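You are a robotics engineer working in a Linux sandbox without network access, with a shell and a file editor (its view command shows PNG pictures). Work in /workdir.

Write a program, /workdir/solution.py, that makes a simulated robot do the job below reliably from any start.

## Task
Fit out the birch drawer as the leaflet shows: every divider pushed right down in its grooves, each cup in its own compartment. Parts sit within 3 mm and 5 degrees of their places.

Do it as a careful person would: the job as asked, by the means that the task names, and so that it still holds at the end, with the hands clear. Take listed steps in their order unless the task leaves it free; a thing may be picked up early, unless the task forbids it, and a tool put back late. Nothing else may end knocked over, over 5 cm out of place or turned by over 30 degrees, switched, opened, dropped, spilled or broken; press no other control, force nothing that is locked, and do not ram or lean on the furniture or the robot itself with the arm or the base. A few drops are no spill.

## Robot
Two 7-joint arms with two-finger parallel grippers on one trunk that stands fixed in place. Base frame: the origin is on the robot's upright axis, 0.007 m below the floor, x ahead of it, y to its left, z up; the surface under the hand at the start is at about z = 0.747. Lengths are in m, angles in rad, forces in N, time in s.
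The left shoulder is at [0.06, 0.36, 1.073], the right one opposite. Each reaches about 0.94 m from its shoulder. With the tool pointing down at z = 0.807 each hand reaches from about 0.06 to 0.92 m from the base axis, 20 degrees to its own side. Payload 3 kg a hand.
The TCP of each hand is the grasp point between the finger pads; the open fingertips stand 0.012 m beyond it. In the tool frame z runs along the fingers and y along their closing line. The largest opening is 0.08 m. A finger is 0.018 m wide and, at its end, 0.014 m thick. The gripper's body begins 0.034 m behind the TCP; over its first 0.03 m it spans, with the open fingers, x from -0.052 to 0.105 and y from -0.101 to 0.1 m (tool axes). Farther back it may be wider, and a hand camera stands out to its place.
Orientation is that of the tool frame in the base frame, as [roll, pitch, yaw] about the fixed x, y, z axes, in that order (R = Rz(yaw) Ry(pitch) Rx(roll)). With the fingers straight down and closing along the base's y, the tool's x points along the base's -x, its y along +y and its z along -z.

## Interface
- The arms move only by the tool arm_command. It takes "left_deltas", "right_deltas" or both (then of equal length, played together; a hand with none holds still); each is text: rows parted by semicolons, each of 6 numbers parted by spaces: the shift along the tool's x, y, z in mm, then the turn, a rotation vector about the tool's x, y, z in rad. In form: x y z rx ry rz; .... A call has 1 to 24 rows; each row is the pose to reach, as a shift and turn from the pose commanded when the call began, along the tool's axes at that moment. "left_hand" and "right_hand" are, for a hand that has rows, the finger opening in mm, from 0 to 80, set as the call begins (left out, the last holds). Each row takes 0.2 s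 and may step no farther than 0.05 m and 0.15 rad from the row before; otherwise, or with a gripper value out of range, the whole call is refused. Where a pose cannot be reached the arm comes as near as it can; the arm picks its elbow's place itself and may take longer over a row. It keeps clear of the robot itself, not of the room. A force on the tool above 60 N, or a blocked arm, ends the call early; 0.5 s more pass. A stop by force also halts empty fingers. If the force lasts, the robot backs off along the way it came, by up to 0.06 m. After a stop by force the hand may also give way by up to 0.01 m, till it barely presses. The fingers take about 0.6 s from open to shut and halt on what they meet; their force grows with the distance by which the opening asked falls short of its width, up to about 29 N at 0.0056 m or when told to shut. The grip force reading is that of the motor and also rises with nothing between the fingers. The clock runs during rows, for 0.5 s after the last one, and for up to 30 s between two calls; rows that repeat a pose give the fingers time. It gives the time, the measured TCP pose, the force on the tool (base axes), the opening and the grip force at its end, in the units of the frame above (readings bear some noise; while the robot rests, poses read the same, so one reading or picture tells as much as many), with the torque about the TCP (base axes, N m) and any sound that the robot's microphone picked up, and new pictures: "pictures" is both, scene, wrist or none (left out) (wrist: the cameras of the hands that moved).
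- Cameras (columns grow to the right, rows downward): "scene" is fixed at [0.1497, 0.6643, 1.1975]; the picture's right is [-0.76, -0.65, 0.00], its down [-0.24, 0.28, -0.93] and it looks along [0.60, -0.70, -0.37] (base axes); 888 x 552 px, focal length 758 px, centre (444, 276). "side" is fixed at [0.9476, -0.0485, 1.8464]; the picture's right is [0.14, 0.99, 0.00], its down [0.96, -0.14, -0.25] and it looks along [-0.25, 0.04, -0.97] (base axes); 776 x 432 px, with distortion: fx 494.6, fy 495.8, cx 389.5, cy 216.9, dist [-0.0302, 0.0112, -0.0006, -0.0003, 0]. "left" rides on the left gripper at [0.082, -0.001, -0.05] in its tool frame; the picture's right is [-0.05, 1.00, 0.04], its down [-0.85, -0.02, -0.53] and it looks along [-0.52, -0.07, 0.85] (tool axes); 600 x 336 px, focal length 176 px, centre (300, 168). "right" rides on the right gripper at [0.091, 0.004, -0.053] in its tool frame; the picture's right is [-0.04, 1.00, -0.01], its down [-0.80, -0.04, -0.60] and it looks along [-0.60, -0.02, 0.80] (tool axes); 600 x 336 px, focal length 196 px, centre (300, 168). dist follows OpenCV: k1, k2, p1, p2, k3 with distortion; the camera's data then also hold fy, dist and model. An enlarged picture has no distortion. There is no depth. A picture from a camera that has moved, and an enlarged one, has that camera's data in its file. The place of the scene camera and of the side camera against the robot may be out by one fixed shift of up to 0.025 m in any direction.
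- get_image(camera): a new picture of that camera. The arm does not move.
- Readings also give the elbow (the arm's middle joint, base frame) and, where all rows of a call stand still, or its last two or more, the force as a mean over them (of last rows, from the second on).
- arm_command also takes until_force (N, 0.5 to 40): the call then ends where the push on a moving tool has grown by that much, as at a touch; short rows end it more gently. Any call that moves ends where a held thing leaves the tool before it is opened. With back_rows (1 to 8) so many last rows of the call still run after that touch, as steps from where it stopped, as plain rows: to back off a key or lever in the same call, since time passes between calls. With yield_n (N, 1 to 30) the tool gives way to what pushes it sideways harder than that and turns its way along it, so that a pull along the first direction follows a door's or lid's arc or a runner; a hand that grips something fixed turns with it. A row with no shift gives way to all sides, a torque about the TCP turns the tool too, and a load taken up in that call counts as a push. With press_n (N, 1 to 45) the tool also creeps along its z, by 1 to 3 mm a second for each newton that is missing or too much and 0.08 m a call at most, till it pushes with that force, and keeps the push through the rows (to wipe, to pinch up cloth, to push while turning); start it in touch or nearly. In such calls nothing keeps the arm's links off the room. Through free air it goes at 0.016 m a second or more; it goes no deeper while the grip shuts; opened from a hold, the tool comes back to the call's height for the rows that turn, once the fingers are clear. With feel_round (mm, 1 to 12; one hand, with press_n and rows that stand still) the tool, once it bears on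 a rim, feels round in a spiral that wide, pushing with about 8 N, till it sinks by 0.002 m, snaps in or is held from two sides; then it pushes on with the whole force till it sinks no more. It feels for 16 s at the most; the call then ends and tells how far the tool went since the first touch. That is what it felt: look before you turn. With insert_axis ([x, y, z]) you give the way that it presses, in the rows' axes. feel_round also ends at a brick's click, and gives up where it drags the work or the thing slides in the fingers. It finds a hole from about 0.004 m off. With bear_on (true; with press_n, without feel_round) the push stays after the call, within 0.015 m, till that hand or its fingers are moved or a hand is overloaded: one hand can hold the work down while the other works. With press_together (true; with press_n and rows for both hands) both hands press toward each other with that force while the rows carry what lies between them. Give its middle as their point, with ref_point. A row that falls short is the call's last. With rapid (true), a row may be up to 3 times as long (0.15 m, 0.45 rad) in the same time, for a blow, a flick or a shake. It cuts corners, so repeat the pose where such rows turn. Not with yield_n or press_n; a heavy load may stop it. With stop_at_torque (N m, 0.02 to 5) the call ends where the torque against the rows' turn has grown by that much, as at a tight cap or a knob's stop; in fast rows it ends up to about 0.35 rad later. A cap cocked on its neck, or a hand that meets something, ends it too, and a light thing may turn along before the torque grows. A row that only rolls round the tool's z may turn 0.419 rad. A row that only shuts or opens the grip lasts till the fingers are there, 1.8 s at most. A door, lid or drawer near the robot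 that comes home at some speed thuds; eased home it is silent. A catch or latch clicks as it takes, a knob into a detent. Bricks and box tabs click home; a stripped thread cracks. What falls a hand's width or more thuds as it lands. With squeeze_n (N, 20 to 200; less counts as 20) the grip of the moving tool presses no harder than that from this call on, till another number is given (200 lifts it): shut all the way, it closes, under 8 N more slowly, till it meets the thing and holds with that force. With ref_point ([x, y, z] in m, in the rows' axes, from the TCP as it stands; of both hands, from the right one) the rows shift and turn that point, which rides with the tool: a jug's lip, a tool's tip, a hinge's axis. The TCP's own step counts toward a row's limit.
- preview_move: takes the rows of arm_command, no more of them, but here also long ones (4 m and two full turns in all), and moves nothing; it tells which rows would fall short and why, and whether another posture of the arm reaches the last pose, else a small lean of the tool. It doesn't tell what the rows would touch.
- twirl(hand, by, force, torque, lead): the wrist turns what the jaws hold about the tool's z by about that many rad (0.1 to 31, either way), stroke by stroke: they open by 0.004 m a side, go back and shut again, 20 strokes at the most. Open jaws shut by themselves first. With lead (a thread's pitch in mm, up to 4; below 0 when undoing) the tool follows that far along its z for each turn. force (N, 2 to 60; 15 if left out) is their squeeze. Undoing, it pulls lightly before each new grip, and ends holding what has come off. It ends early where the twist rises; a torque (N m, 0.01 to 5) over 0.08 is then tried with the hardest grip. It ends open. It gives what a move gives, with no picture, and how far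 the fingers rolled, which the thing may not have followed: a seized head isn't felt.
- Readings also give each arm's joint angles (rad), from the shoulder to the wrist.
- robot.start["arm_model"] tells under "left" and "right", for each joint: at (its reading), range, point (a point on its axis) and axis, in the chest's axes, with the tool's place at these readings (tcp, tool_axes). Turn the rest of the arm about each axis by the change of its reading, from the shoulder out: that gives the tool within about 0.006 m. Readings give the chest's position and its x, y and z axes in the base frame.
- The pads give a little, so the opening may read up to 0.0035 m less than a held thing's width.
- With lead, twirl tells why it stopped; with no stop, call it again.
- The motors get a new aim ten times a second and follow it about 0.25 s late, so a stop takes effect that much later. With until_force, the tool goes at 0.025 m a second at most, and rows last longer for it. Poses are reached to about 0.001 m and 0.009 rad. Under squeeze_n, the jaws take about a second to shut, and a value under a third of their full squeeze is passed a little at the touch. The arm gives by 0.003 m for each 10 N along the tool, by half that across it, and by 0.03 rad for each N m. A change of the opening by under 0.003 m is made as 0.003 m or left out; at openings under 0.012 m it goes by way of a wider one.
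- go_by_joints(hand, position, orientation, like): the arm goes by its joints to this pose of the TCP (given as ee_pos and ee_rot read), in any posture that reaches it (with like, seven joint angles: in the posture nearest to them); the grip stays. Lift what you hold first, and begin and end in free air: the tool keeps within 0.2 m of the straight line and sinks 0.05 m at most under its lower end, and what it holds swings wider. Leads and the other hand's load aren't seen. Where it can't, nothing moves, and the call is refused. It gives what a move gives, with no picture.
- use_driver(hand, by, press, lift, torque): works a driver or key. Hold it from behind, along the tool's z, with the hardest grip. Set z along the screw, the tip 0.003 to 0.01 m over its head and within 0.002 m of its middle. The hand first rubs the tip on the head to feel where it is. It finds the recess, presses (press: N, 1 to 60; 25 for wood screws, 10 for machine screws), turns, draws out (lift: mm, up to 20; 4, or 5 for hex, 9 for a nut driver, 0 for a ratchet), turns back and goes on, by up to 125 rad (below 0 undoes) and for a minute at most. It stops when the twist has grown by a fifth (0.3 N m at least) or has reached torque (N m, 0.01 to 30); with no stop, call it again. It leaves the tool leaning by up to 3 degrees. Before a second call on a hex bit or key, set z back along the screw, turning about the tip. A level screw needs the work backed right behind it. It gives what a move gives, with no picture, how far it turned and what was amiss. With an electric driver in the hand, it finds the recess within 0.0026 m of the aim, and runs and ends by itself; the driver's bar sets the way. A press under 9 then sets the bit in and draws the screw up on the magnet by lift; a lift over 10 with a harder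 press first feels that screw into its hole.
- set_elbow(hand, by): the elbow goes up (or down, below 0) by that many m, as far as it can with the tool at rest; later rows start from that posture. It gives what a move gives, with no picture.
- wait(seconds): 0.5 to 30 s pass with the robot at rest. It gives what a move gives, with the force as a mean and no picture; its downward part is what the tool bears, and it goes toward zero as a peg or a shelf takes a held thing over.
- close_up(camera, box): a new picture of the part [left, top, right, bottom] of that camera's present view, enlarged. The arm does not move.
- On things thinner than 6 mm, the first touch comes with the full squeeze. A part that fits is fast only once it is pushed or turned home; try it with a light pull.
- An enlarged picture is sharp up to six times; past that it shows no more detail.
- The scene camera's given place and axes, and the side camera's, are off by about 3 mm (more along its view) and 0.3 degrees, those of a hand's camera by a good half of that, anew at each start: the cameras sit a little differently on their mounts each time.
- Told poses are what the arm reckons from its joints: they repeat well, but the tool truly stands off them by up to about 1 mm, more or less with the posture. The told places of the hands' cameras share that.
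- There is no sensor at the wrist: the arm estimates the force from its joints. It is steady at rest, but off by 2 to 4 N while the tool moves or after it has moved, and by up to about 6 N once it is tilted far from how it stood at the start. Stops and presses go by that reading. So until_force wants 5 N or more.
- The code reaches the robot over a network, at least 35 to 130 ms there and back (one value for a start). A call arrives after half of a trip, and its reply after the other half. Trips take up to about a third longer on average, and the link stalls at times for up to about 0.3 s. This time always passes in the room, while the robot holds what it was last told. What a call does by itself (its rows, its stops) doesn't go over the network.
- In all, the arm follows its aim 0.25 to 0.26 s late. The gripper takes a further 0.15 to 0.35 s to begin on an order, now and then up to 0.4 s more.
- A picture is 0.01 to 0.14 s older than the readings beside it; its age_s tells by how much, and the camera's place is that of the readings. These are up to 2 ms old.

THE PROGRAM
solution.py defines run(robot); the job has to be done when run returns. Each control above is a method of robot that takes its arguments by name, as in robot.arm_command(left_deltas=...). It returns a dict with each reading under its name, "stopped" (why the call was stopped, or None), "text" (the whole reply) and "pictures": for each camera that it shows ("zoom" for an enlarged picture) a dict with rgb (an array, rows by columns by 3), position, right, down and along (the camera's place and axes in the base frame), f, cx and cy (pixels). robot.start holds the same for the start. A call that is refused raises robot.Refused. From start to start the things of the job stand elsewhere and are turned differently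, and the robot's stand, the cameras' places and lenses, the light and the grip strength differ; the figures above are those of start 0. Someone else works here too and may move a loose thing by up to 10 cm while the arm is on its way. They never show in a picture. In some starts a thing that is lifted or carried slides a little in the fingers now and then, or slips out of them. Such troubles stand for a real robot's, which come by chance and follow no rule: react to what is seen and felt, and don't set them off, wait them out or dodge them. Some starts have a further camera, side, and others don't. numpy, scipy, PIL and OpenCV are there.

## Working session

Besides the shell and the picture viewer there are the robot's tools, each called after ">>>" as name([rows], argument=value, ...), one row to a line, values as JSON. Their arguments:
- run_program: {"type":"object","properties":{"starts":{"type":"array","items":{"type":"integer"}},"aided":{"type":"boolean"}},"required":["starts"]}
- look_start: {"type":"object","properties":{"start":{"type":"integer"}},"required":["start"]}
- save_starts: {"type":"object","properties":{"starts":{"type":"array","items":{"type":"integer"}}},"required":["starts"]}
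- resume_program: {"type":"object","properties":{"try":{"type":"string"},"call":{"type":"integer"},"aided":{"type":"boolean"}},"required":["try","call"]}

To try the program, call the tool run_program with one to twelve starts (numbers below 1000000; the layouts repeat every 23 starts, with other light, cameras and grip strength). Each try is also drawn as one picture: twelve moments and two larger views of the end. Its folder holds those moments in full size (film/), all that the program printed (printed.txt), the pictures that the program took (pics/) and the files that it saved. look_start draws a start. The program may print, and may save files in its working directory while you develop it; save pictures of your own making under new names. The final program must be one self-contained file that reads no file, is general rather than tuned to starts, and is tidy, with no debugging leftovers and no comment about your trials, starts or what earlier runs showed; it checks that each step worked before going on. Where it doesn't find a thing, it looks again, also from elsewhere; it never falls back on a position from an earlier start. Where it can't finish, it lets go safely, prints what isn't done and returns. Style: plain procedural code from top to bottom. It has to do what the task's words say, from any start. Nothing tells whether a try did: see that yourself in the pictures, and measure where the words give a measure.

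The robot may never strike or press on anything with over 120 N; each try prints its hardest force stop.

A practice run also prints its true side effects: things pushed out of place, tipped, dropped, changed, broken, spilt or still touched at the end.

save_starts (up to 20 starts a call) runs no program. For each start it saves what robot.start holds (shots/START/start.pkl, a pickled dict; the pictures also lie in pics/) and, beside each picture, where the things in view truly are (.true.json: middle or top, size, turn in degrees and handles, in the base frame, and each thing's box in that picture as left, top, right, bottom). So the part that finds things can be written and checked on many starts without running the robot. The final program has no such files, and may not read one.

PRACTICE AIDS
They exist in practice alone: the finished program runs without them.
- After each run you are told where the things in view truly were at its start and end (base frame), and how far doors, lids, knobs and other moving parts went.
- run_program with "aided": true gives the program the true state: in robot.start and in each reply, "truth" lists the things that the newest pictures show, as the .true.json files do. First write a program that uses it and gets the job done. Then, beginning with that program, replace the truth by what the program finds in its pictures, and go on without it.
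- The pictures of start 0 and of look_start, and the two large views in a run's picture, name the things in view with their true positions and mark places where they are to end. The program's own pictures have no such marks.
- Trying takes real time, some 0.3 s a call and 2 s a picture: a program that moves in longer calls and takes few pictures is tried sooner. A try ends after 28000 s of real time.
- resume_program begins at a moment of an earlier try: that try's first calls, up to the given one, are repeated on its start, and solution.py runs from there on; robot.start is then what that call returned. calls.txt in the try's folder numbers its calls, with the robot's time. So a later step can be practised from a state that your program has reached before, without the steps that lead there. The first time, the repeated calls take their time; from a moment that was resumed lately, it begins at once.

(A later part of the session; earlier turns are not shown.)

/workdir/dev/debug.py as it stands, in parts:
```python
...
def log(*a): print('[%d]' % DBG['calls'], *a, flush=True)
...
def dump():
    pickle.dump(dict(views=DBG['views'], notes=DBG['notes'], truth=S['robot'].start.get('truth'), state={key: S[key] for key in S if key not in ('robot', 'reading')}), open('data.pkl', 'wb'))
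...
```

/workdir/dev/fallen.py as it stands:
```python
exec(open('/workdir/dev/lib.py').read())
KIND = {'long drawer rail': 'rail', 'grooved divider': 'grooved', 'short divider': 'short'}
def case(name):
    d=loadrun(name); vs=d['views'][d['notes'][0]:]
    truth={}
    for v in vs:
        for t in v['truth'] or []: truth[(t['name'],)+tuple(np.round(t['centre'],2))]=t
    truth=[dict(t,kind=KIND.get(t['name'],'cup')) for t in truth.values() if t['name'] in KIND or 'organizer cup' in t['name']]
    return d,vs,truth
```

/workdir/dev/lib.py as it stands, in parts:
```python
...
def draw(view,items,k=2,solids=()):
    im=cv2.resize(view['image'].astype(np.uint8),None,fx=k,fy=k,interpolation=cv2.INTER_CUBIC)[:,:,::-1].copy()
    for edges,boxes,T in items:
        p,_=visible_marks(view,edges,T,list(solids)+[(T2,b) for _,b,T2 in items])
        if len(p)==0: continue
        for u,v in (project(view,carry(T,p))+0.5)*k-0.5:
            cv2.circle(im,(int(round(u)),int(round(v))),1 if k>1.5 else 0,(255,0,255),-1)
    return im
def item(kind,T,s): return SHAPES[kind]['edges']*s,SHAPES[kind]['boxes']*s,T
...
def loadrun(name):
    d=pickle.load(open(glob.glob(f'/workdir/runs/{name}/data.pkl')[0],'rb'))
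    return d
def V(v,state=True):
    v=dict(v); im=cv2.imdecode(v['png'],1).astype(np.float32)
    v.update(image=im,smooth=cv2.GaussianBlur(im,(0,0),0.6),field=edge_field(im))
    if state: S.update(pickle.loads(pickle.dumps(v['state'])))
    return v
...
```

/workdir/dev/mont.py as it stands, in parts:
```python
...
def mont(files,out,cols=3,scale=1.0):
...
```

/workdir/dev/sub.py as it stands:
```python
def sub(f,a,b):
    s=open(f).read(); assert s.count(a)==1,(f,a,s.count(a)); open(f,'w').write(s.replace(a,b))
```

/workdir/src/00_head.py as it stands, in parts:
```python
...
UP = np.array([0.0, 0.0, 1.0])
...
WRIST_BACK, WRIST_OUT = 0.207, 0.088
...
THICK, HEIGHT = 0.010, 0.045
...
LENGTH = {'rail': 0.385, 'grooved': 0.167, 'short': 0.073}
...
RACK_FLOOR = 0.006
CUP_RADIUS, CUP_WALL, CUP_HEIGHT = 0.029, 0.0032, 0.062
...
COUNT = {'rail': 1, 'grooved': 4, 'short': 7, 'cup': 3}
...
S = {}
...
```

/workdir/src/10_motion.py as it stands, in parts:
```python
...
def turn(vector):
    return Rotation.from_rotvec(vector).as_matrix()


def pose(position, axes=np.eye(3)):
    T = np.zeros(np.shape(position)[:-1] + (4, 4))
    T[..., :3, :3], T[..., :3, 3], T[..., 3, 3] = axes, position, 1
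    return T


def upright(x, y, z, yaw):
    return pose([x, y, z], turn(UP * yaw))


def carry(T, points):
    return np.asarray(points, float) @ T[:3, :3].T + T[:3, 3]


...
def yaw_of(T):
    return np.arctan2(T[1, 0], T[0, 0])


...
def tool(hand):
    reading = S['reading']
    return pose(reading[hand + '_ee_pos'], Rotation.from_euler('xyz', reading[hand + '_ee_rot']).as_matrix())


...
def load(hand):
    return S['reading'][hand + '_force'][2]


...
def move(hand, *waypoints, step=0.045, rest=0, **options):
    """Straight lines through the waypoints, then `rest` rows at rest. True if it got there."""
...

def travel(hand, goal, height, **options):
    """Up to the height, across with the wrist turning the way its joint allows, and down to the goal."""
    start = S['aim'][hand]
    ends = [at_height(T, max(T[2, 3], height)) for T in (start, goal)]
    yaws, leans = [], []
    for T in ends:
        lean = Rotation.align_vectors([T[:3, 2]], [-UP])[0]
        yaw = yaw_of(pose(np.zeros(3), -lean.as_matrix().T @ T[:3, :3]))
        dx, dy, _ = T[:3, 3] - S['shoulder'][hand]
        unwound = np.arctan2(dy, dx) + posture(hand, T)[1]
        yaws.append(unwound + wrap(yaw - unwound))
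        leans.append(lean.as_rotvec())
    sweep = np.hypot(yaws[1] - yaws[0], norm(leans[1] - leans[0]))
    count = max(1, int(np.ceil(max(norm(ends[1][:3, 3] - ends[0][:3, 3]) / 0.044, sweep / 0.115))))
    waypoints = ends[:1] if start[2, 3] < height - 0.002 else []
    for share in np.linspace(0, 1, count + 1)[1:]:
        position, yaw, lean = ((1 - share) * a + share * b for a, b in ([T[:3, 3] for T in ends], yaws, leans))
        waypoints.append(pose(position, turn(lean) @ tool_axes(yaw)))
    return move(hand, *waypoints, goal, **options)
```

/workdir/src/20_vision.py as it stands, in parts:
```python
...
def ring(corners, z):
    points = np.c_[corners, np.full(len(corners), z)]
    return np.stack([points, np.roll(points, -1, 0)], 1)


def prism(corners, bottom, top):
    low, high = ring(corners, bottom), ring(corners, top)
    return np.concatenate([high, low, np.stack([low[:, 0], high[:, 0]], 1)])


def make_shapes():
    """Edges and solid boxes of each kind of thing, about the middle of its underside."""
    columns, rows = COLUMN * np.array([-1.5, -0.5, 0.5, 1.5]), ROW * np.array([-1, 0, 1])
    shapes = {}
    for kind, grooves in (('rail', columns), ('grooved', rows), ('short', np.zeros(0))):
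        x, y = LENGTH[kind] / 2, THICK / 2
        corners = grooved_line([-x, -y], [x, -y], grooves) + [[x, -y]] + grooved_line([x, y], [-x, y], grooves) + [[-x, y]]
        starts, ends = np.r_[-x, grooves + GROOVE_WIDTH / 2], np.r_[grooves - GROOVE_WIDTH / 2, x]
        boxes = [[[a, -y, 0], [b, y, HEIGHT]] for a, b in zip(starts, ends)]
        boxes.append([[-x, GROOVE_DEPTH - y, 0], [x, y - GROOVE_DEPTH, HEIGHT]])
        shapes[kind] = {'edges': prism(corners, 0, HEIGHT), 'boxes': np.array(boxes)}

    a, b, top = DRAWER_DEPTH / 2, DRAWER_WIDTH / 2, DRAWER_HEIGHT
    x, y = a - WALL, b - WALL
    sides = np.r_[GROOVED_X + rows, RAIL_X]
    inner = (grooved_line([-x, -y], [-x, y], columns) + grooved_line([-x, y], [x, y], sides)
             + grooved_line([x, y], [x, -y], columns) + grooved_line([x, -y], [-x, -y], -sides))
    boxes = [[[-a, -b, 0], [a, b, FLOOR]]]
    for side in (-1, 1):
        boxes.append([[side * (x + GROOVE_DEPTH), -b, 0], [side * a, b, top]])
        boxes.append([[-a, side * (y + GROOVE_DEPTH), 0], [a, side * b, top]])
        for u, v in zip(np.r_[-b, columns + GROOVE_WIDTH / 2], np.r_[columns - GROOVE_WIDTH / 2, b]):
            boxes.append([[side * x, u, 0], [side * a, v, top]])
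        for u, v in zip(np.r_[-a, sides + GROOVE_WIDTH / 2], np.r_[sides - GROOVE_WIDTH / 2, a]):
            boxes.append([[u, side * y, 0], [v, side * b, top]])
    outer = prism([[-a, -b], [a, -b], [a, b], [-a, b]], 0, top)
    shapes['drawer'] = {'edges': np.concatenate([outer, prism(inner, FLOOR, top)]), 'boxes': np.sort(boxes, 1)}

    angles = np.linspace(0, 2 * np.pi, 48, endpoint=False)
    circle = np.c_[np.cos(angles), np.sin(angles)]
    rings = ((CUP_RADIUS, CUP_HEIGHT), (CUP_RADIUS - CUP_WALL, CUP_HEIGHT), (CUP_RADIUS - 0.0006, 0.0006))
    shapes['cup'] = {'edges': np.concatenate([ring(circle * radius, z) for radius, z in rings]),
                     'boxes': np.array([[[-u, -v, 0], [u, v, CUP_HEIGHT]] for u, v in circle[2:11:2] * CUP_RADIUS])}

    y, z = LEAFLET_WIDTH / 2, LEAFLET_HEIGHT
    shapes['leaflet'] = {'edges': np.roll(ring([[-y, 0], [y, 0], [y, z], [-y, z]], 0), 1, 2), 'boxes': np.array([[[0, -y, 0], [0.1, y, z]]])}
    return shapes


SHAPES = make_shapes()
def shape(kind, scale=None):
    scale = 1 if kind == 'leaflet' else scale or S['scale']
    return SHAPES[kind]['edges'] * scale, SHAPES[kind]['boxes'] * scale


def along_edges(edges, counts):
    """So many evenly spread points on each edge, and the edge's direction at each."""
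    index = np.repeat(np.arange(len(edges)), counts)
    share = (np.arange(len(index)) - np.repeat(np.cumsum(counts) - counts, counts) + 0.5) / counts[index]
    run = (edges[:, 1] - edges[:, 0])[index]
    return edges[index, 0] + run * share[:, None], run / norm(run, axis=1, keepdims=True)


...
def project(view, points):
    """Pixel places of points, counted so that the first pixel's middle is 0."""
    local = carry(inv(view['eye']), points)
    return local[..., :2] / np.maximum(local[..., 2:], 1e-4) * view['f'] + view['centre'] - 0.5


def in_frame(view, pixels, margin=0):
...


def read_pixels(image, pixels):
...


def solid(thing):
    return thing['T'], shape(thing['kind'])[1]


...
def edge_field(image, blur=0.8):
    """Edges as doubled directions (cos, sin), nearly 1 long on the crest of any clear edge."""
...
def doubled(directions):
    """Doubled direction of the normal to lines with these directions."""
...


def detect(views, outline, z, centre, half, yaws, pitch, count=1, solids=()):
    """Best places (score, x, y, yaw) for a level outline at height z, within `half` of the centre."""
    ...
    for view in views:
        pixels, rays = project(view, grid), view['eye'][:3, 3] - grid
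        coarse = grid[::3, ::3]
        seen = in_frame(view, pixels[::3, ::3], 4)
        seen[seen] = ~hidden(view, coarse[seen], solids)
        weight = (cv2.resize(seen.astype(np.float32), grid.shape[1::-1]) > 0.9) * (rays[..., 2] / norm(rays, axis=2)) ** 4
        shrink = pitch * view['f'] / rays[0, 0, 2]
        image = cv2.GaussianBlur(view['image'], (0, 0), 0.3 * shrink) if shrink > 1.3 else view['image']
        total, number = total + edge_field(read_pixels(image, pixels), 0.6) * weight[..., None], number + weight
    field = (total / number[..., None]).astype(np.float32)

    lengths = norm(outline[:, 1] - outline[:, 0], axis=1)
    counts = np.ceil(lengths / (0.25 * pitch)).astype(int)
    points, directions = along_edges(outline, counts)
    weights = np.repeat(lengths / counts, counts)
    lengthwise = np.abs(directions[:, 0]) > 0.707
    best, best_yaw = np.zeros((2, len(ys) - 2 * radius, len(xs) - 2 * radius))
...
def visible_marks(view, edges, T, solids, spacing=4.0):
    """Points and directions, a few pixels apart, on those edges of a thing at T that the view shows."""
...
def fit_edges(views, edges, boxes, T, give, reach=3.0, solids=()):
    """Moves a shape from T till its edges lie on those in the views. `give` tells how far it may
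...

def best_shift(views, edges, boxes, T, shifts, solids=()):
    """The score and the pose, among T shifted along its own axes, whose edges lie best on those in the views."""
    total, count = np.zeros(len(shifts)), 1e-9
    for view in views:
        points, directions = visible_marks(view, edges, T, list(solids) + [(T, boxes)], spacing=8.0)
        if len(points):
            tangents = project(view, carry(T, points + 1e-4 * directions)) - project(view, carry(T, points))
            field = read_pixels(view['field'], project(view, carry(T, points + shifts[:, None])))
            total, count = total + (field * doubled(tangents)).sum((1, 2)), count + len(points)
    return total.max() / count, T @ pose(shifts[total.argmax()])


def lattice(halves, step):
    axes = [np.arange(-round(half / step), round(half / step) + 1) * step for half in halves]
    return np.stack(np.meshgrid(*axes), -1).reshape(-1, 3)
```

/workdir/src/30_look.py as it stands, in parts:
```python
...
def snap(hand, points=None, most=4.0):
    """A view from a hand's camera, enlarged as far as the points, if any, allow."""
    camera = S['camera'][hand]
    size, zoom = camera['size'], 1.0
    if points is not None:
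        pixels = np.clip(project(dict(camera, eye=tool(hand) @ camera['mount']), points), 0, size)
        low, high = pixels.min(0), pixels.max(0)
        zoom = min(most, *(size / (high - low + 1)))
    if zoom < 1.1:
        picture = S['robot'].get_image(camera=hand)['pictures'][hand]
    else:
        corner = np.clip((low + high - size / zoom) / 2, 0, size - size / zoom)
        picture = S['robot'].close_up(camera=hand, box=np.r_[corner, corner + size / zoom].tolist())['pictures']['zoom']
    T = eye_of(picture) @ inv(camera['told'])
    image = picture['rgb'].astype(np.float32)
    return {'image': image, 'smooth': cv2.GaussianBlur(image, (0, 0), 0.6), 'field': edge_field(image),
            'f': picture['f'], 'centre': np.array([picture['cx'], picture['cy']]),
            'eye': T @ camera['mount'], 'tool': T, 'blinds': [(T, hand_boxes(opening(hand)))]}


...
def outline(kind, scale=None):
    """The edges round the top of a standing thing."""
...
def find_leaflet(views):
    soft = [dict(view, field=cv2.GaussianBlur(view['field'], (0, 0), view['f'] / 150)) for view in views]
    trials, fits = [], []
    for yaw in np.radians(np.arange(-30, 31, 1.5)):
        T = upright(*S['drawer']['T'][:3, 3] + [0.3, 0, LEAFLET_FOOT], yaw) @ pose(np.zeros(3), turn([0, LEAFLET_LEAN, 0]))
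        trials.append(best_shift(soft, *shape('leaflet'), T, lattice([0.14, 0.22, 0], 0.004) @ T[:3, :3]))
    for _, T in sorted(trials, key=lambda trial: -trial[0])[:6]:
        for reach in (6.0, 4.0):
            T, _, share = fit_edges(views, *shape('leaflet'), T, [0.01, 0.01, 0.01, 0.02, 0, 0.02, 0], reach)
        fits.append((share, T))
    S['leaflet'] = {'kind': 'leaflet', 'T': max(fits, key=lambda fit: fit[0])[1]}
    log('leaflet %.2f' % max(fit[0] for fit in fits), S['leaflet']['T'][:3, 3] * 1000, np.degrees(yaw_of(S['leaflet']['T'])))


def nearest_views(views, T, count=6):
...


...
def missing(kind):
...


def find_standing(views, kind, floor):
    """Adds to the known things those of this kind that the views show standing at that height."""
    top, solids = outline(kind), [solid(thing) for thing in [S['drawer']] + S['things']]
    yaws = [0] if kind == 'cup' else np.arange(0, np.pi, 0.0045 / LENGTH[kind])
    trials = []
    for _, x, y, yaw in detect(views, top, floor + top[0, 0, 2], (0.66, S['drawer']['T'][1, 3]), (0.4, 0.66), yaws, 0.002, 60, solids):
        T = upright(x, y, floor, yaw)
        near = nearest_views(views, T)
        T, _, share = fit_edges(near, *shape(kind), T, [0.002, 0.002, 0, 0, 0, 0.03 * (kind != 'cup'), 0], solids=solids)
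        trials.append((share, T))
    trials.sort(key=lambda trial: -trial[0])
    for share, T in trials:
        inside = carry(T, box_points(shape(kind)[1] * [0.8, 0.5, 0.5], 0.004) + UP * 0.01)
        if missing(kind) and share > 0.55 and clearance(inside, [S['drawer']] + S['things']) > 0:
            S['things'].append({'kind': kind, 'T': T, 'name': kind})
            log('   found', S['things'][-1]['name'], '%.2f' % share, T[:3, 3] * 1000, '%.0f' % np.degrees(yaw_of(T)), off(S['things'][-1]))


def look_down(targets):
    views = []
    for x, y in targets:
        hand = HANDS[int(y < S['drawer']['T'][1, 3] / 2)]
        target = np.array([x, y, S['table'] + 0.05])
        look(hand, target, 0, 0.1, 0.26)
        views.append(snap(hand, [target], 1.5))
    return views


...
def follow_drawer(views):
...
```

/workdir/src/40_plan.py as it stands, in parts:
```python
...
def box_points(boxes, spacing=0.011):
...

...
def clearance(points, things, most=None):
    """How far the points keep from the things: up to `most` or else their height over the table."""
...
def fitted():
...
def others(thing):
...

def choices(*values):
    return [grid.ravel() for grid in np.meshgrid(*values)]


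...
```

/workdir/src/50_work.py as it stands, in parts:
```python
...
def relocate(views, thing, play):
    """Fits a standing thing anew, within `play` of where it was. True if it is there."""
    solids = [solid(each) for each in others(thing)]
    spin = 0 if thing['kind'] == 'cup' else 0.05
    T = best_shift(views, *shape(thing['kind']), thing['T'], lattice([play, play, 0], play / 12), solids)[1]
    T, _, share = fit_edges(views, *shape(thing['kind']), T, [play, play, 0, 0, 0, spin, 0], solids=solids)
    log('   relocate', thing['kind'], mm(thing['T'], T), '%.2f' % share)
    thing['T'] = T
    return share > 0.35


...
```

```bash
cd /workdir && python3 - <<'E'
exec(open('dev/sub.py').read())
f='src/10_motion.py'
sub(f,'''def travel(hand, goal, height, **options):''','''def raise_elbow(hand):
    """The elbow drifts sideways, where there may be a wall: this brings it back over the arm."""
    x, y, _ = carry(tool(hand), [0, 0, -WRIST_BACK]) - S['shoulder'][hand]
    if abs((S['reading'][hand + '_elbow'] - S['shoulder'][hand]) @ [-y, x, 0]) > 0.06 * np.hypot(x, y):
        S['reading'] = S['robot'].set_elbow(hand=hand, by=0.2)
        log('   elbow', hand)


def travel(hand, goal, height, rest=0, width=None):''')
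sub(f,'''    return move(hand, *waypoints, goal, **options)''','''    raise_elbow(hand)
    while len(waypoints) > 11:
        if not move(hand, *waypoints[:8], width=width, touching=True):
            return False
        del waypoints[:8]
        raise_elbow(hand)
    return move(hand, *waypoints, goal, rest=rest, width=width)''')
E
cat > dev/rec.py <<'E'
exec(open('/workdir/dev/fallen.py').read())
def datasets(pats=('018','019')):
    for r in sorted(glob.glob('/workdir/runs/*_start*/data.pkl')):
        n=r.split('/')[-2]
        if n[:3] not in pats: continue
        d=loadrun(n); vs=[v for v in d['views'] if v['by']=='look_down'][:13]
        tr=[dict(t,kind=KIND.get(t['name'],'cup')) for t in d['truth'] if t['name'] in KIND or 'organizer cup' in t['name']]
        st=[v for v in d['views'] if v['call']>vs[-1]['call'] and 'leaflet' in v['state']][0]['state']
        yield n,vs,tr,st
def claim(views, thing):
    for view in views:
        points = visible_marks(view, shape(thing['kind'])[0], thing['T'], [solid(thing)], 1.5)[0]
        taken = np.zeros(view['image'].shape[:2], np.uint8)
        u, v = np.rint(project(view, carry(thing['T'], points))).astype(int).T
        taken[v, u] = 1
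        view['field'] = view['field'] * (1 - cv2.dilate(taken, np.ones((3, 3), np.uint8)))[..., None]
if __name__=='__main__':
  for n,vs,tr,st in datasets(('019',)):
    views=[V(v) for v in vs]; S.update(st); S['things']=[]; t0=time.time(); out=[]
    claim(views,S['drawer'])
    for kind in COUNT:
        floor=S['table']+(0 if kind=='cup' else RACK_FLOOR*S['scale'])
        top, solids = outline(kind), [solid(thing) for thing in [S['drawer'],S['leaflet']] + S['things']]
        yaws = [0] if kind == 'cup' else np.arange(0, np.pi, 0.0045 / LENGTH[kind])
        trials=[]
        for rank,(_, x, y, yaw) in enumerate(detect(views, top, floor + top[0, 0, 2], (0.66, S['drawer']['T'][1, 3]), (0.4, 0.66), yaws, 0.002, 60, solids)):
            T = upright(x, y, floor, yaw); near = nearest_views(views, T)
            T, _, share = fit_edges(near, *shape(kind), T, [0.002, 0.002, 0, 0, 0, 0.03 * (kind != 'cup'), 0], solids=solids)
            trials.append((share,best_shift(near,*shape(kind),T,np.zeros((1,3)),solids)[0],rank,T))
        good=[]
        for t in tr:
            if t['kind']!=kind: continue
            c=[x for x in trials if norm(x[3][:2,3]-t['centre'][:2])<0.003]
            if not c: print('  NOT PROPOSED',n,t['name'],t['centre']); continue
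            good.append(max(c,key=lambda x:x[0])); S['things'].append(dict(kind=kind,T=good[-1][3]))
        for th in S['things']:
            if th['kind']==kind: claim(views,th)
        solids = [solid(thing) for thing in [S['drawer'],S['leaflet']] + S['things']]
        bad=[(x[0],best_shift(nearest_views(views,x[3]),*shape(kind),x[3],np.zeros((1,3)),solids)[0]) for x in trials if clearance(carry(x[3], box_points(shape(kind)[1] * [0.8, 0.5, 0.5], 0.004) + UP * 0.01), [S['drawer'],S['leaflet']] + S['things']) > 0]+[(0,0)]
        out.append('%s sh %.2f/%.2f ev %.2f/%.2f r%2d'%(kind[:2],min(g[0] for g in good),max(b[0] for b in bad),min(g[1] for g in good),max(b[1] for b in bad),max(g[2] for g in good)))
    print(n[9:],' | '.join(out),'%.0fs'%(time.time()-t0),flush=True)
E
python3 dev/rec.py
```

```text
100 ra sh 0.84/0.37 ev 0.50/0.11 r 0 | gr sh 0.78/0.41 ev 0.36/0.22 r 3 | sh sh 0.79/0.53 ev 0.56/0.17 r 6 | cu sh 0.89/0.38 ev 0.64/0.08 r 2 34s
102 ra sh 0.80/0.54 ev 0.47/0.14 r 0 | gr sh 0.79/0.55 ev 0.37/0.22 r 3 | sh sh 0.73/0.74 ev 0.49/0.21 r 6 | cu sh 0.81/0.42 ev 0.66/0.07 r 2 33s
103 ra sh 0.60/0.37 ev 0.38/0.18 r 0 | gr sh 0.76/0.44 ev 0.47/0.22 r 3 | sh sh 0.78/0.56 ev 0.53/0.16 r 6 | cu sh 0.77/0.35 ev 0.62/0.11 r 2 34s
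73 ra sh 0.73/0.42 ev 0.43/0.10 r 0 | gr sh 0.62/0.46 ev 0.29/0.18 r 7 | sh sh 0.69/0.62 ev 0.45/0.13 r 6 | cu sh 0.78/0.41 ev 0.60/0.10 r 2 35s
75 ra sh 0.86/0.45 ev 0.53/0.14 r 0 | gr sh 0.76/0.49 ev 0.42/0.25 r 3 | sh sh 0.81/0.64 ev 0.59/0.13 r 6 | cu sh 0.79/0.36 ev 0.59/0.10 r 2 33s
92 ra sh 0.75/0.36 ev 0.46/0.11 r 0 | gr sh 0.78/0.39 ev 0.39/0.20 r 3 | sh sh 0.65/0.51 ev 0.55/0.15 r 6 | cu sh 0.75/0.37 ev 0.54/0.11 r 2 35s
93 ra sh 0.86/0.45 ev 0.48/0.22 r 1 | gr sh 0.84/0.48 ev 0.39/0.21 r 3 | sh sh 0.82/0.55 ev 0.53/0.16 r 6 | cu sh 0.86/0.39 ev 0.63/0.10 r 2 37s
94 ra sh 0.85/0.51 ev 0.53/0.13 r 0 | gr sh 0.82/0.47 ev 0.41/0.26 r 3 | sh sh 0.79/0.60 ev 0.50/0.18 r 6 | cu sh 0.78/0.43 ev 0.63/0.10 r 2 35s
95 ra sh 0.73/0.40 ev 0.44/0.14 r 0 | gr sh 0.72/0.48 ev 0.39/0.18 r 3 | sh sh 0.76/0.59 ev 0.49/0.21 r 6 | cu sh 0.70/0.44 ev 0.53/0.09 r 2 36s
96 ra sh 0.90/0.53 ev 0.54/0.15 r 0 | gr sh 0.71/0.53 ev 0.35/0.19 r 3 | sh sh 0.81/0.66 ev 0.51/0.19 r 6 | cu sh 0.69/0.38 ev 0.58/0.14 r 2 38s
97 ra sh 0.83/0.44 ev 0.50/0.16 r 0 | gr sh 0.76/0.48 ev 0.36/0.19 r 3 | sh sh 0.84/0.64 ev 0.51/0.18 r 6 | cu sh 0.85/0.42 ev 0.58/0.08 r 2 34s
99 ra sh 0.80/0.50 ev 0.51/0.21 r 0 | gr sh 0.82/0.48 ev 0.41/0.20 r 3 | sh sh 0.73/0.66 ev 0.56/0.16 r 6 | cu sh 0.81/0.41 ev 0.58/0.07 r 2 35s
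```

```bash
cd /workdir && python3 - <<'E'
exec(open('dev/sub.py').read())
f='src/20_vision.py'
sub(f,'''def make_shapes():
    """Edges and solid boxes of each kind of thing, about the middle of its underside."""''','''def rectangle(x, y):
    return np.array([[-x, -y], [x, -y], [x, y], [-x, y]])


def make_shapes():
    """Edges, solid boxes and the edges of the hull of each kind of thing, about the middle of its underside."""''')
sub(f,"""{'edges': prism(corners, 0, HEIGHT), 'boxes': np.array(boxes)}""","""{'edges': prism(corners, 0, HEIGHT), 'boxes': np.array(boxes), 'hull': prism(rectangle(x, y), 0, HEIGHT)}""")
sub(f,"outer = prism([[-a, -b], [a, -b], [a, b], [-a, b]], 0, top)","outer = prism(rectangle(a, b), 0, top)")
sub(f,"""for u, v in circle[2:11:2] * CUP_RADIUS])}""","""for u, v in circle[2:11:2] * CUP_RADIUS]),
                     'hull': prism(circle[::3] * CUP_RADIUS, 0, CUP_HEIGHT)}""")
sub(f,"""        total, number = total + edge_field(read_pixels(image, pixels), 0.6) * weight[..., None], number + weight""",
"""        total += edge_field(read_pixels(image, pixels), 0.6) * (weight * read_pixels(view['unclaimed'], pixels))[..., None]
        number += weight""")
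sub(f,'''def lattice(''','''def softened(view, blur):
    return dict(view, field=cv2.GaussianBlur(view['field'], (0, 0), blur))


def silhouette_scores(views, hull, poses):
    """For each of many poses of a hull: how well its silhouette lies on the edges in the views."""
    count = len(hull) // 3
    sides, ups = np.cross(hull[:count, 1] - hull[:count, 0], UP), np.tile(UP, (count, 1))
    faces = np.stack([np.r_[sides, sides, sides], np.r_[ups, -ups, np.roll(sides, 1, 0)]], 1)
    counts = np.clip(norm(hull[:, 1] - hull[:, 0], axis=1) / 0.009, 1, 12).astype(int)
    (points, directions), faces = along_edges(hull, counts), np.repeat(faces, counts, 0)
    total, number = 0, 5
    for view in views:
        eyes = np.einsum('pji,pj->pi', poses[:, :3, :3], view['eye'][:3, 3] - poses[:, :3, 3])
        facing = np.inner(eyes, faces) > (faces * points[:, None]).sum(2)
        which, mark = np.nonzero(facing[..., 0] != facing[..., 1])
        pairs = np.stack([points, points + 1e-4 * directions], 1)[mark] @ poses[which, :3, :3].swapaxes(1, 2) + poses[which, None, :3, 3]
        pixels = project(view, pairs)
        seen = in_frame(view, pixels[:, 0])
        u, v = np.rint(pixels[seen, 0]).astype(int).T
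        total += np.bincount(which[seen], (view['field'][v, u] * doubled(pixels[seen, 1] - pixels[seen, 0])).sum(1), len(poses)) * 1.0
        number += np.bincount(which[seen], minlength=len(poses))
    return total / number


def tumble(views, hull, T, random):
    """A random search about T, from coarse to fine, for the best silhouette. Gives score and pose."""
    middle, best = pose(hull.mean((0, 1))), T[None]
    turning = np.minimum(0.02 / norm((hull[:, 0] - middle[:3, 3])[:, None] * (1 - np.eye(3)), axis=2).max(0), 0.6)
    for spread in (1, 0.7, 0.5, 0.35, 0.25, 0.15, 0.1, 0.05):
        shifts, spins = random.normal(0, spread, (2, 400, 3))
        poses = best[np.arange(400) % len(best)] @ middle @ pose(shifts * 0.009, turn(spins * turning)) @ inv(middle)
        poses[:, 2, 3] = np.maximum(poses[:, 2, 3], S['table'] - (poses[:, 2, :3] @ hull[:, 0].T).min(1))
        scores = silhouette_scores([view['soft'][int(spread < 0.3)] for view in views], hull, poses)
        best = poses[np.argsort(-scores)[:10]]
    return scores.max(), best[0]


def lattice(''')
f='src/30_look.py'
sub(f,"""'field': edge_field(image),
""","""'field': edge_field(image),
            'unclaimed': np.ones(image.shape[:2], np.float32),
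""")
sub(f,"soft = [dict(view, field=cv2.GaussianBlur(view['field'], (0, 0), view['f'] / 150)) for view in views]","soft = [softened(view, view['f'] / 150) for view in views]")
s=open(f).read()
a=s.index('def find_standing'); b=s.index('def look_down')
s=s[:a]+'''def claim(views, thing):
    """Strikes a known thing's edges out of the views."""
    for view in views:
        points = visible_marks(view, shape(thing['kind'])[0], thing['T'], [solid(thing)], 1.5)[0]
        u, v = np.rint(project(view, carry(thing['T'], points))).astype(int).T
        keep = np.ones_like(view['unclaimed'])
        keep[v, u] = 0
        view['unclaimed'] *= cv2.erode(keep, np.ones((3, 3), np.uint8))
        view['field'] *= view['unclaimed'][..., None]


def search_table(views, top, z, yaws, pitch, count):
    return detect(views, top, z, (0.66, S['drawer']['T'][1, 3]), (0.4, 0.66), yaws, pitch, count, solids_but(None))


def standing_poses(views, kind):
    top, poses = outline(kind), []
    yaws = [0] if kind == 'cup' else np.arange(0, np.pi, 0.0045 / LENGTH[kind])
    for floor in S['table'] + np.array([0] if kind == 'cup' else [RACK_FLOOR * S['scale'], 0]):
        for _, x, y, yaw in search_table(views, top, floor + top[0, 0, 2], yaws, 0.002, 20):
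            T, give = upright(x, y, floor, yaw), [0.002, 0.002, 0, 0, 0, 0.03 * (kind != 'cup'), 0]
            poses.append(fit_edges(nearest_views(views, T), *shape(kind), T, give, solids=solids_but(None))[0])
    return poses


def fallen_poses(views, kind):
    hull, random, trials = SHAPES[kind]['hull'] * S['scale'], np.random.default_rng(0), []
    x, y, z = hull.max((0, 1))
    lying = pose([0, z / 2, 0 if kind == 'cup' else -y], turn([np.pi / 2, 0, 0]))
    for view in views:
        view['soft'] = [softened(view, view['f'] / part) for part in (80, 200)]
    for height in S['table'] + np.arange(0.01, 0.08, 0.012):
        for _, *spot, yaw in search_table(views, ring(rectangle(x, z / 2), 0), height, np.arange(0, np.pi, 0.003 / x), 0.003, 12):
            for quarter in range(2 if kind == 'cup' else 1):
                T = upright(*spot, height, yaw + quarter * np.pi / 2) @ lying
                trials.append(tumble(nearest_views(views, T, 4), hull, T, random))
    poses = [T for _, T in sorted(trials, key=lambda trial: -trial[0])[:15]]
    poses += [T @ pose(UP * z, turn([np.pi, 0, 0])) for T in poses]
    give = [0.002] * 3 + [0.05, 0.002 / x, 0.002 / x * (kind != 'cup'), 0]
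    return [fit_edges(nearest_views(views, T), *shape(kind), T, give, solids=solids_but(None))[0] for T in poses if kind == 'cup' or T[2, 2] > 0]


def evidence(views, kind, T):
    """How well the unclaimed edges bear out a thing at T."""
    edges, boxes = shape(kind)
    if clearance(carry(T, box_points(boxes * [0.8, 0.5, 0.5], 0.004) + UP * 0.01), others(None)) < 0:
        return 0
    edges = edges if kind == 'cup' else SHAPES[kind]['hull'] * S['scale']
    return best_shift(nearest_views(views, T), edges, boxes, T, np.zeros((1, 3)), solids_but(None))[0]


def adopt(views, kind, poses, least):
    """Adds the best borne out of these poses to the known things."""
    trials = [(np.inf, T) for T in poses]
    while trials and missing(kind):
        bound, T = trials.pop()
        score = evidence(views, kind, T)
        if score >= bound:
            S['things'].append({'kind': kind, 'T': T, 'name': kind})
            claim(views, S['things'][-1])
            log('   found', kind, '%.2f' % score, T[:3, 3] * 1000, '%.0f' % np.degrees(yaw_of(T)), '%.0f' % np.degrees(np.arccos(min(T[2, 2], 1))), off(S['things'][-1]))
        elif score > least:
            trials = sorted(trials + [(score, T)], key=lambda trial: trial[0])


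'''+s[b:]
open(f,'w').write(s)
sub('src/40_plan.py','''def choices(''','''def solids_but(thing):
    return [solid(each) for each in others(thing)]


def choices(''')
s=open('src/50_work.py').read().replace("[solid(each) for each in others(thing)]","solids_but(thing)"); open('src/50_work.py','w').write(s)
sub('dev/lib.py',"field=edge_field(im))","field=edge_field(im),unclaimed=np.ones(im.shape[:2],np.float32))")
E
cat > dev/rec.py <<'E'
exec(open('/workdir/dev/fallen.py').read())
def off(t): return ''
LOG=[]
def log(*a): LOG.append(a)
def centre(kind,T): return carry(T,[0,0,(CUP_HEIGHT if kind=='cup' else HEIGHT)/2*S['scale']])
def match(kind,T,truth):
    c=[t for t in truth if t['kind']==kind]
    if not c: return None,99
    t=min(c,key=lambda t:norm(centre(kind,T)-t['centre'])); return t,norm(centre(kind,T)-t['centre'])*1000
def getcase(k):
    if k<90: return case('018_start%d'%k)
    d=loadrun('019_start%d'%k); vs=[v for v in d['views'] if v['by']=='look_down' and v['call']>322][:30]
    tr={(t['name'],)+tuple(np.round(t['centre'],2)):dict(t,kind=KIND.get(t['name'],'cup')) for v in vs for t in v['truth'] or [] if t['name'] in KIND or 'organizer cup' in t['name']}
    return d,vs,list(tr.values())
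if __name__=='__main__':
  for k in map(int,sys.argv[1:]):
    d,vs,truth=getcase(k); views=[V(v) for v in vs]; S['things']=fitted(); LOG.clear(); t0=time.time()
    follow_drawer(views[:13])
    for th in others(None): claim(views,th)
    for kind in COUNT:
        if missing(kind): adopt(views[:13],kind,standing_poses(views[:13],kind),0.33)
    new=[t for t in S['things'] if 'place' not in t]; sc=[a[2] for a in LOG if a[0]=='   found']
    print(k,'standing',' '.join('%s%s%s'%(t['kind'][0],s[1:],'' if match(t['kind'],t['T'],truth)[1]<3.5 else '(!%.0f)'%match(t['kind'],t['T'],truth)[1]) for t,s in zip(new,sc)),'%.0fs'%(time.time()-t0),flush=True)
    for kind in COUNT:
        if not missing(kind): continue
        t0=time.time(); poses=standing_poses(views,kind)+fallen_poses(views,kind); n=len(S['things']); LOG.clear(); want=missing(kind)
        bad=max([evidence(views,kind,T) for T in poses if match(kind,T,truth)[1]>25]+[0])
        adopt(views,kind,poses,0.15)
        out=[]
        for th,a in zip(S['things'][n:],LOG):
            t,e=match(kind,th['T'],truth); out.append('ev %s err %.1f tilt %s/%s'%(a[2],e,a[5],t and t['tilt']))
        print('    ',kind,want,out,'false %.2f'%bad,'%.0fs'%(time.time()-t0),flush=True)
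    pickle.dump({k:v for k,v in S.items()},open('/workdir/dev/found%d.pkl'%k,'wb'))
E
(python3 dev/rec.py 69 70 71 72 73 74 > /tmp/a.txt 2>&1 & python3 dev/rec.py 75 76 77 78 79 80 97 > /tmp/b.txt 2>&1; wait); cat /tmp/a.txt /tmp/b.txt
```

```text
Still running in the background as job /tmp/bash_jobs.1000/7b0d08623682 (pid 7552).
```

```bash
sleep 100; cat /tmp/a.txt /tmp/b.txt; free -m; top -bn1 | head -12 | tail -6
```

```text
69 standing g.47 s.64 s.63 s.61 s.57 s.55 s.41(!5) c.68 c.59 26s
     grooved 1 ['ev 0.52 err 0.5 tilt 1/0'] false 0.45 54s
     short 1 ['ev 0.36 err 174.4 tilt 0/89'] false 0.36 31s
     cup 1 ['ev 0.16 err 72.8 tilt 0/89'] false 0.16 36s
70 standing s.57 s.57 s.57 s.57 c.67 c.59 10s
     short 2 ['ev 0.54 err 1.3 tilt 90/90', 'ev 0.49 err 547.3 tilt 51/0'] false 0.49 32s
     cup 1 ['ev 0.58 err 2.8 tilt 90/90'] false 0.14 39s
71 standing g.48 g.45 g.45 s.68 s.57 s.56 s.56 s.54 s.49 c.63 c.59 48s
     rail 1 ['ev 0.52 err 1.9 tilt 90/90'] false 0.41 75s
     grooved 1 ['ev 0.51 err 1.7 tilt 87/90'] false 0.50 51s
     short 1 ['ev 0.55 err 0.5 tilt 88/90'] false 0.35 33s
     cup 1 ['ev 0.52 err 0.8 tilt 89/89'] false 0.13 38s
72 standing g.50 g.49 g.50 g.38(!209) s.66 s.63 s.62 s.61 s.57 c.74 c.65 47s
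     rail 1 ['ev 0.62 err 325.1 tilt 72/90'] false 0.62 70s
     short 2 ['ev 0.56 err 177.8 tilt 90/0', 'ev 0.56 err 481.1 tilt 91/0'] false 0.56 31s
     cup 1 ['ev 0.66 err 0.5 tilt 0/0'] false 0.20 35s
73 standing g.45 s.60 s.56 s.52 s.51 s.51 s.49 s.48 c.74 c.63 c.59 24s
75 standing s.69 s.63 s.63 s.60 s.63 c.66 c.59 11s
     short 1 ['ev 0.53 err 538.5 tilt 60/0'] false 0.53 34s
     cup 1 ['ev 0.53 err 1.1 tilt 43/43'] false 0.45 39s
76 standing g.44 g.40(!177) s.68 s.65 s.60 s.58 s.55 s.55 c.70 c.69 c.62 26s
     short 1 ['ev 0.60 err 601.6 tilt 59/90'] false 0.60 30s
77 standing g.41 g.39 g.41 s.56 s.55 s.54 s.54 s.51 s.51 c.62 c.55 20s
     short 1 ['ev 0.62 err 537.0 tilt 47/0'] false 0.62 33s
     cup 1 ['ev 0.62 err 1.9 tilt 89/89'] false 0.11 39s
78 standing g.45(!630) g.43 g.40 g.39 s.64 s.64 s.60 s.58 s.58 s.52 c.74 c.66 c.65 47s
     rail 1 ['ev 0.27 err 286.2 tilt 0/113'] false 0.27 81s
     short 1 ['ev 0.46 err 333.2 tilt 50/0'] false 0.46 33s
79 standing g.52 g.48 g.46 g.46 s.67 s.65 s.60 s.54 s.54 s.54 s.50 c.59 c.58 c.55 21s
80 standing r.46 g.54 g.44 g.43 g.42 s.58 s.57 s.54 s.54 s.52 s.50 c.56 c.55 48s
     short 1 ['ev 0.62 err 0.9 tilt 90/90'] false 0.38 34s
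     cup 1 ['ev 0.19 err 550.7 tilt 78/0'] false 0.19 40s
97 standing c.62 c.57 3s
     cup 1 ['ev 0.57 err 1.5 tilt 89/89'] false 0.11 36s
               total        used        free      shared  buff/cache   available
Mem:            3984        1231        2616          13         370        2753
Swap:              0           0           0
  PID USER      PR  NI    VIRT    RES    SHR S  %CPU  %MEM     TIME+ COMMAND
 7557 agent     20   0 1394360 939112  51692 R  99.2  23.0  11:22.29 python3.13
    1 root      10 -10   65472  13580  10136 S   0.0   0.3   1:07.44 process_a+
    2 root      20   0       0      0      0 S   0.0   0.0   0:00.00 kthreadd
    3 root      20   0       0      0      0 S   0.0   0.0   0:00.00 pool_work+
    4 root       0 -20       0      0      0 I   0.0   0.0   0:00.00 kworker/R+
```

```bash
cd /workdir; pip list 2>/dev/null | grep -i spy; cat /tmp/a.txt | tail -2; kill 7557; cat > dev/showfound.py <<'E'
exec(open('/workdir/dev/rec.py').read().split("if __name__")[0])
ims=[]
for k in map(int,sys.argv[1:]):
    d,vs,truth=getcase(k); st=pickle.load(open('/workdir/dev/found%d.pkl'%k,'rb')); S.update(st)
    print(k,{kd:sum(t['kind']==kd for t in truth) for kd in COUNT})
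    todo=[(th['kind'],th['T'],centre(th['kind'],th['T']),'false') for th in st['things'] if 'place' not in th and match(th['kind'],th['T'],truth)[1]>6]
    todo+=[(t['kind'],None,np.array(t['centre']),'missed') for t in truth if t['centre'][2]>0.5 and not any(th['kind']==t['kind'] and norm(centre(th['kind'],th['T'])-t['centre'])<0.006 for th in st['things'])]
    for kind,T,c,tag in todo:
        v=min(vs,key=lambda v:norm(project(v,c)-[300,168])); v=V(v,False)
        im=draw(v,[item(kind,T,S['scale'])] if T is not None else [],k=1); u,w=project(v,c).astype(int); u=np.clip(u-130,0,340); w=np.clip(w-100,0,136)
        im=im[w:w+200,u:u+260].copy(); cv2.putText(im,'%d %s %s'%(k,kind,tag),(4,14),0,0.5,(0,255,255),1); ims.append(im)
mont(ims,'/workdir/dev/a.png',5)
E
python3 dev/showfound.py 69 70 72 75 76 77 78
```

```text
     cup 1 ['ev 0.66 err 0.5 tilt 0/0'] false 0.20 35s
73 standing g.45 s.60 s.56 s.52 s.51 s.51 s.49 s.48 c.74 c.63 c.59 24s
69 {'rail': 1, 'grooved': 4, 'short': 7, 'cup': 3}
70 {'rail': 1, 'grooved': 4, 'short': 7, 'cup': 3}
72 {'rail': 1, 'grooved': 4, 'short': 7, 'cup': 3}
75 {'rail': 1, 'grooved': 4, 'short': 7, 'cup': 3}
76 {'rail': 1, 'grooved': 4, 'short': 7, 'cup': 3}
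77 {'rail': 1, 'grooved': 4, 'short': 7, 'cup': 3}
78 {'rail': 1, 'grooved': 4, 'short': 7, 'cup': 3}
```

View /workdir/dev/a.png

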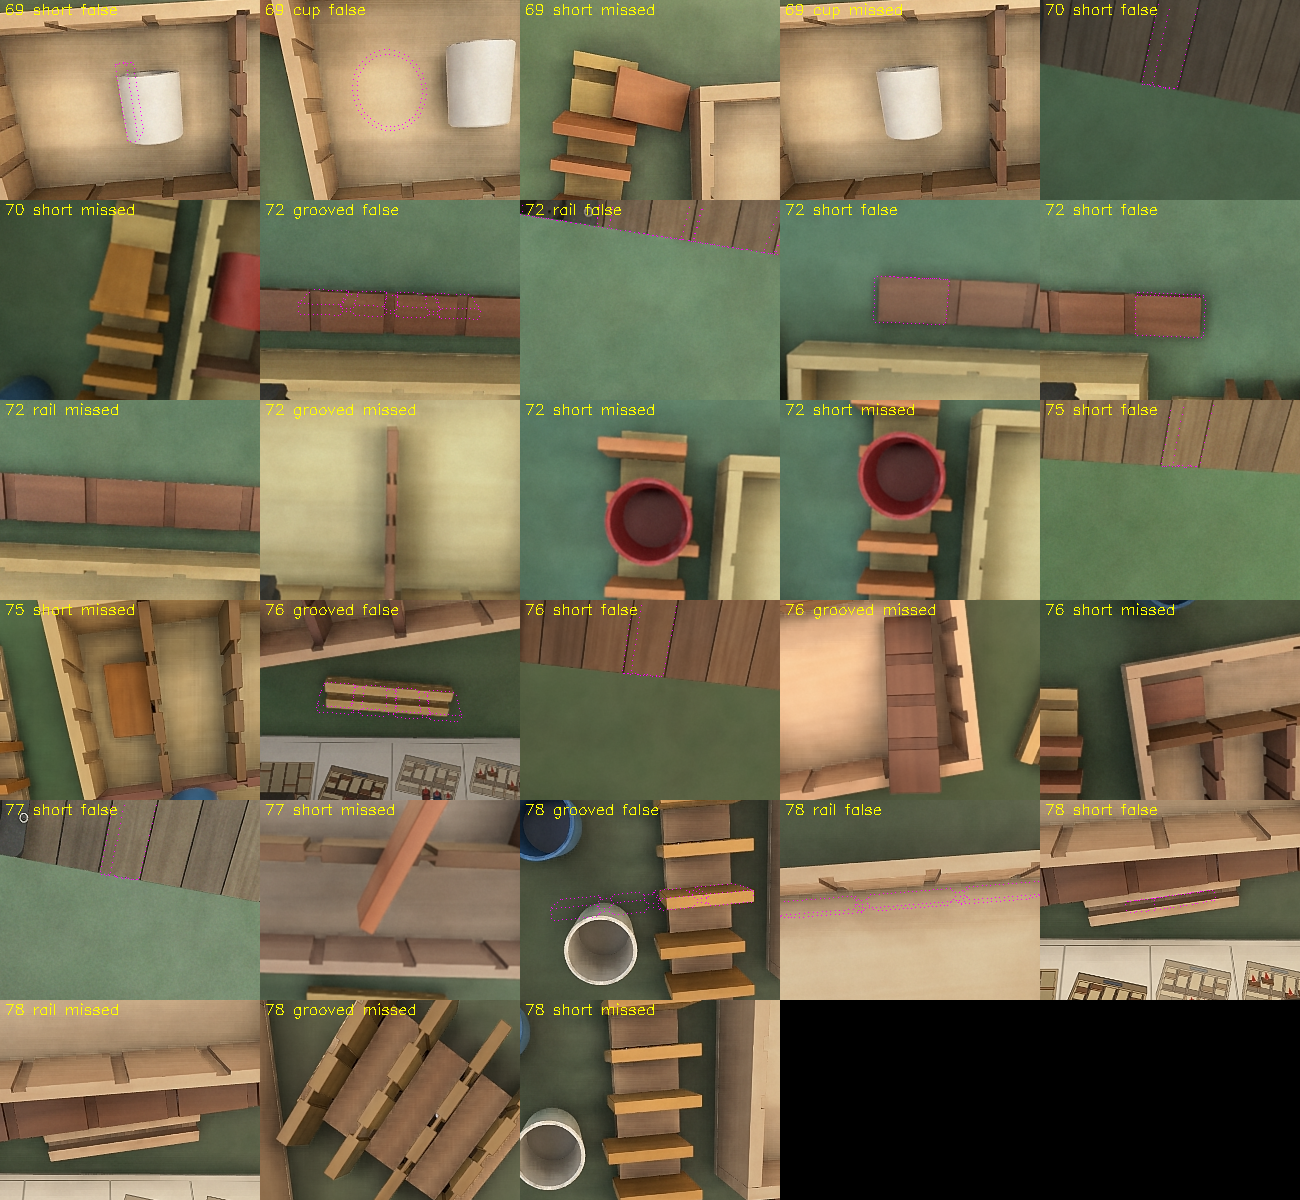

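```bash
cd /workdir && python3 - <<'E'
exec(open('dev/sub.py').read())
f='src/30_look.py'
sub(f,'''    edges = edges if kind == 'cup' else SHAPES[kind]['hull'] * S['scale']
    return best_shift(nearest_views(views, T), edges, boxes, T, np.zeros((1, 3)), solids_but(None))[0]
''','''    totals, counts = np.zeros(2), np.full(2, 30.0)
    for view in nearest_views(views, T):
        points, directions = visible_marks(view, edges, T, solids_but(None) + [(T, boxes)])
        if len(points):
            lengthwise = abs(directions[:, 0]) > 0.707
            totals += np.bincount(lengthwise, agreement(view, T, points, directions), 2)
            counts += np.bincount(lengthwise, minlength=2)
    return np.sqrt(np.maximum(totals / counts, 0).prod())
''')
sub(f,'''"""How well the unclaimed edges bear out a thing at T."""''','''"""How well the unclaimed edges, both along it and across, bear out a thing at T."""''')
f='src/20_vision.py'
sub(f,'''            tangents = project(view, carry(T, points + 1e-4 * directions)) - project(view, carry(T, points))
            field = read_pixels(view['field'], project(view, carry(T, points + shifts[:, None])))
            total, count = total + (field * doubled(tangents)).sum((1, 2)), count + len(points)
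''','''            total, count = total + agreement(view, T, points, directions, shifts[:, None]).sum(1), count + len(points)
''')
sub(f,'''def best_shift(''','''def agreement(view, T, points, directions, shifts=0):
    """For each mark of a thing at T: nearly 1 where the view has an edge that runs its way."""
    tangents = project(view, carry(T, points + 1e-4 * directions)) - project(view, carry(T, points))
    return (read_pixels(view['field'], project(view, carry(T, points + shifts))) * doubled(tangents)).sum(-1)


def best_shift(''')
sub(f,"total, number = 0, 5","total, number = 0, len(points) / 2")
E
cat > dev/rec2.py <<'E'
exec(open('/workdir/dev/rec.py').read().split("if __name__")[0])
def brief(things,truth):
    sc=[a[2] for a in LOG if a[0]=='   found']; LOG.clear()
    return ' '.join('%s%s%s'%(t['kind'][0],s[1:],'' if match(t['kind'],t['T'],truth)[1]<3.5 else '(!%.0f)'%match(t['kind'],t['T'],truth)[1]) for t,s in zip(things,sc))
import os
for k in map(int,sys.argv[1:]):
    d,vs,truth=getcase(k); views=[V(v) for v in vs]; S['things']=fitted(); t0=time.time()
    old=[v for v in d['views'] if 'leaflet' in v['state']][0]['state']['things']
    follow_drawer(views[:13]); LOG.clear(); n=len(S['things'])
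    for th in others(None): claim(views,th)
    for kind in COUNT:
        adopt(views[:13],kind,[fit_edges(nearest_views(views[:13],t['T']),*shape(kind),t['T'],[0.002,0.002,0,0,0,0.03*(kind!='cup'),0],solids=solids_but(None))[0] for t in old if t['kind']==kind],0.25)
    print(k,'old',brief(S['things'][n:],truth),'%.0fs'%(time.time()-t0),flush=True)
    for th in S['things'][n:]: claim(views[13:],th)
    for kind in COUNT:
        if not missing(kind): continue
        t0=time.time(); f='/workdir/dev/cache/%d%s.pkl'%(k,kind)
        if os.environ.get('C') and os.path.exists(f): poses=pickle.load(open(f,'rb'))
        else: poses=standing_poses(views,kind)+fallen_poses(views,kind); pickle.dump(poses,open(f,'wb'))
        n=len(S['things']); LOG.clear(); want=missing(kind)
        bad=max([evidence(views,kind,T) for T in poses if match(kind,T,truth)[1]>25]+[0])
        good=max([evidence(views,kind,T) for T in poses if match(kind,T,truth)[1]<5]+[0])
        adopt(views,kind,poses,0.15)
        out=[]
        for th,a in zip(S['things'][n:],LOG):
            t,e=match(kind,th['T'],truth); out.append('ev %s err %.1f tilt %s/%s'%(a[2],e,a[5],t and t['tilt']))
        print('    ',kind,want,out,'good %.2f false %.2f'%(good,bad),'%.0fs'%(time.time()-t0),flush=True)
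    pickle.dump({k:v for k,v in S.items()},open('/workdir/dev/found%d.pkl'%k,'wb'))
E
mkdir -p dev/cache; timeout 400 python3 -m cProfile -s tottime dev/rec2.py 74 | head -24
```

```text
74 old g.43 g.41 g.38 g.36 s.45 s.43 s.43 s.42 s.42 s.42 s.37 c.45 c.44 c.42 2s
     rail 1 ['ev 0.58 err 1.0 tilt 90/90'] good 0.58 false 0.34 79s
         4740568 function calls (4725943 primitive calls) in 82.463 seconds

   Ordered by: internal time

   ncalls  tottime  percall  cumtime  percall filename:lineno(function)
     3466   36.915    0.011   36.915    0.011 {matchTemplate}
   179604   16.374    0.000   16.374    0.000 {method 'reduce' of 'numpy.ufunc' objects}
      576    6.093    0.011   11.580    0.020 20_vision.py:280(silhouette_scores)
     3251    4.166    0.001   16.191    0.005 20_vision.py:126(hidden)
   123010    3.790    0.000    3.816    0.000 10_motion.py:18(carry)
        9    2.626    0.292   57.313    6.368 20_vision.py:156(detect)
    17480    2.171    0.000    5.621    0.000 20_vision.py:106(project)
     2419    0.950    0.000    0.950    0.000 {remap}
      283    0.668    0.002    4.845    0.017 20_vision.py:138(edge_field)
     6344    0.639    0.000    0.807    0.000 20_vision.py:150(doubled)
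      626    0.630    0.001    0.630    0.001 {GaussianBlur}
     5555    0.600    0.000    1.194    0.000 20_vision.py:112(in_frame)
   107586    0.553    0.000    1.186    0.000 _linalg.py:557(inv)
     1339    0.488    0.000    1.518    0.001 20_vision.py:209(find_edges)
    24035    0.392    0.000    2.573    0.000 _linalg.py:2623(norm)
       31    0.309    0.010    0.813    0.026 30_look.py:171(claim)
   126032    0.277    0.000    0.277    0.000 {method 'astype' of 'numpy.ndarray' objects}
```

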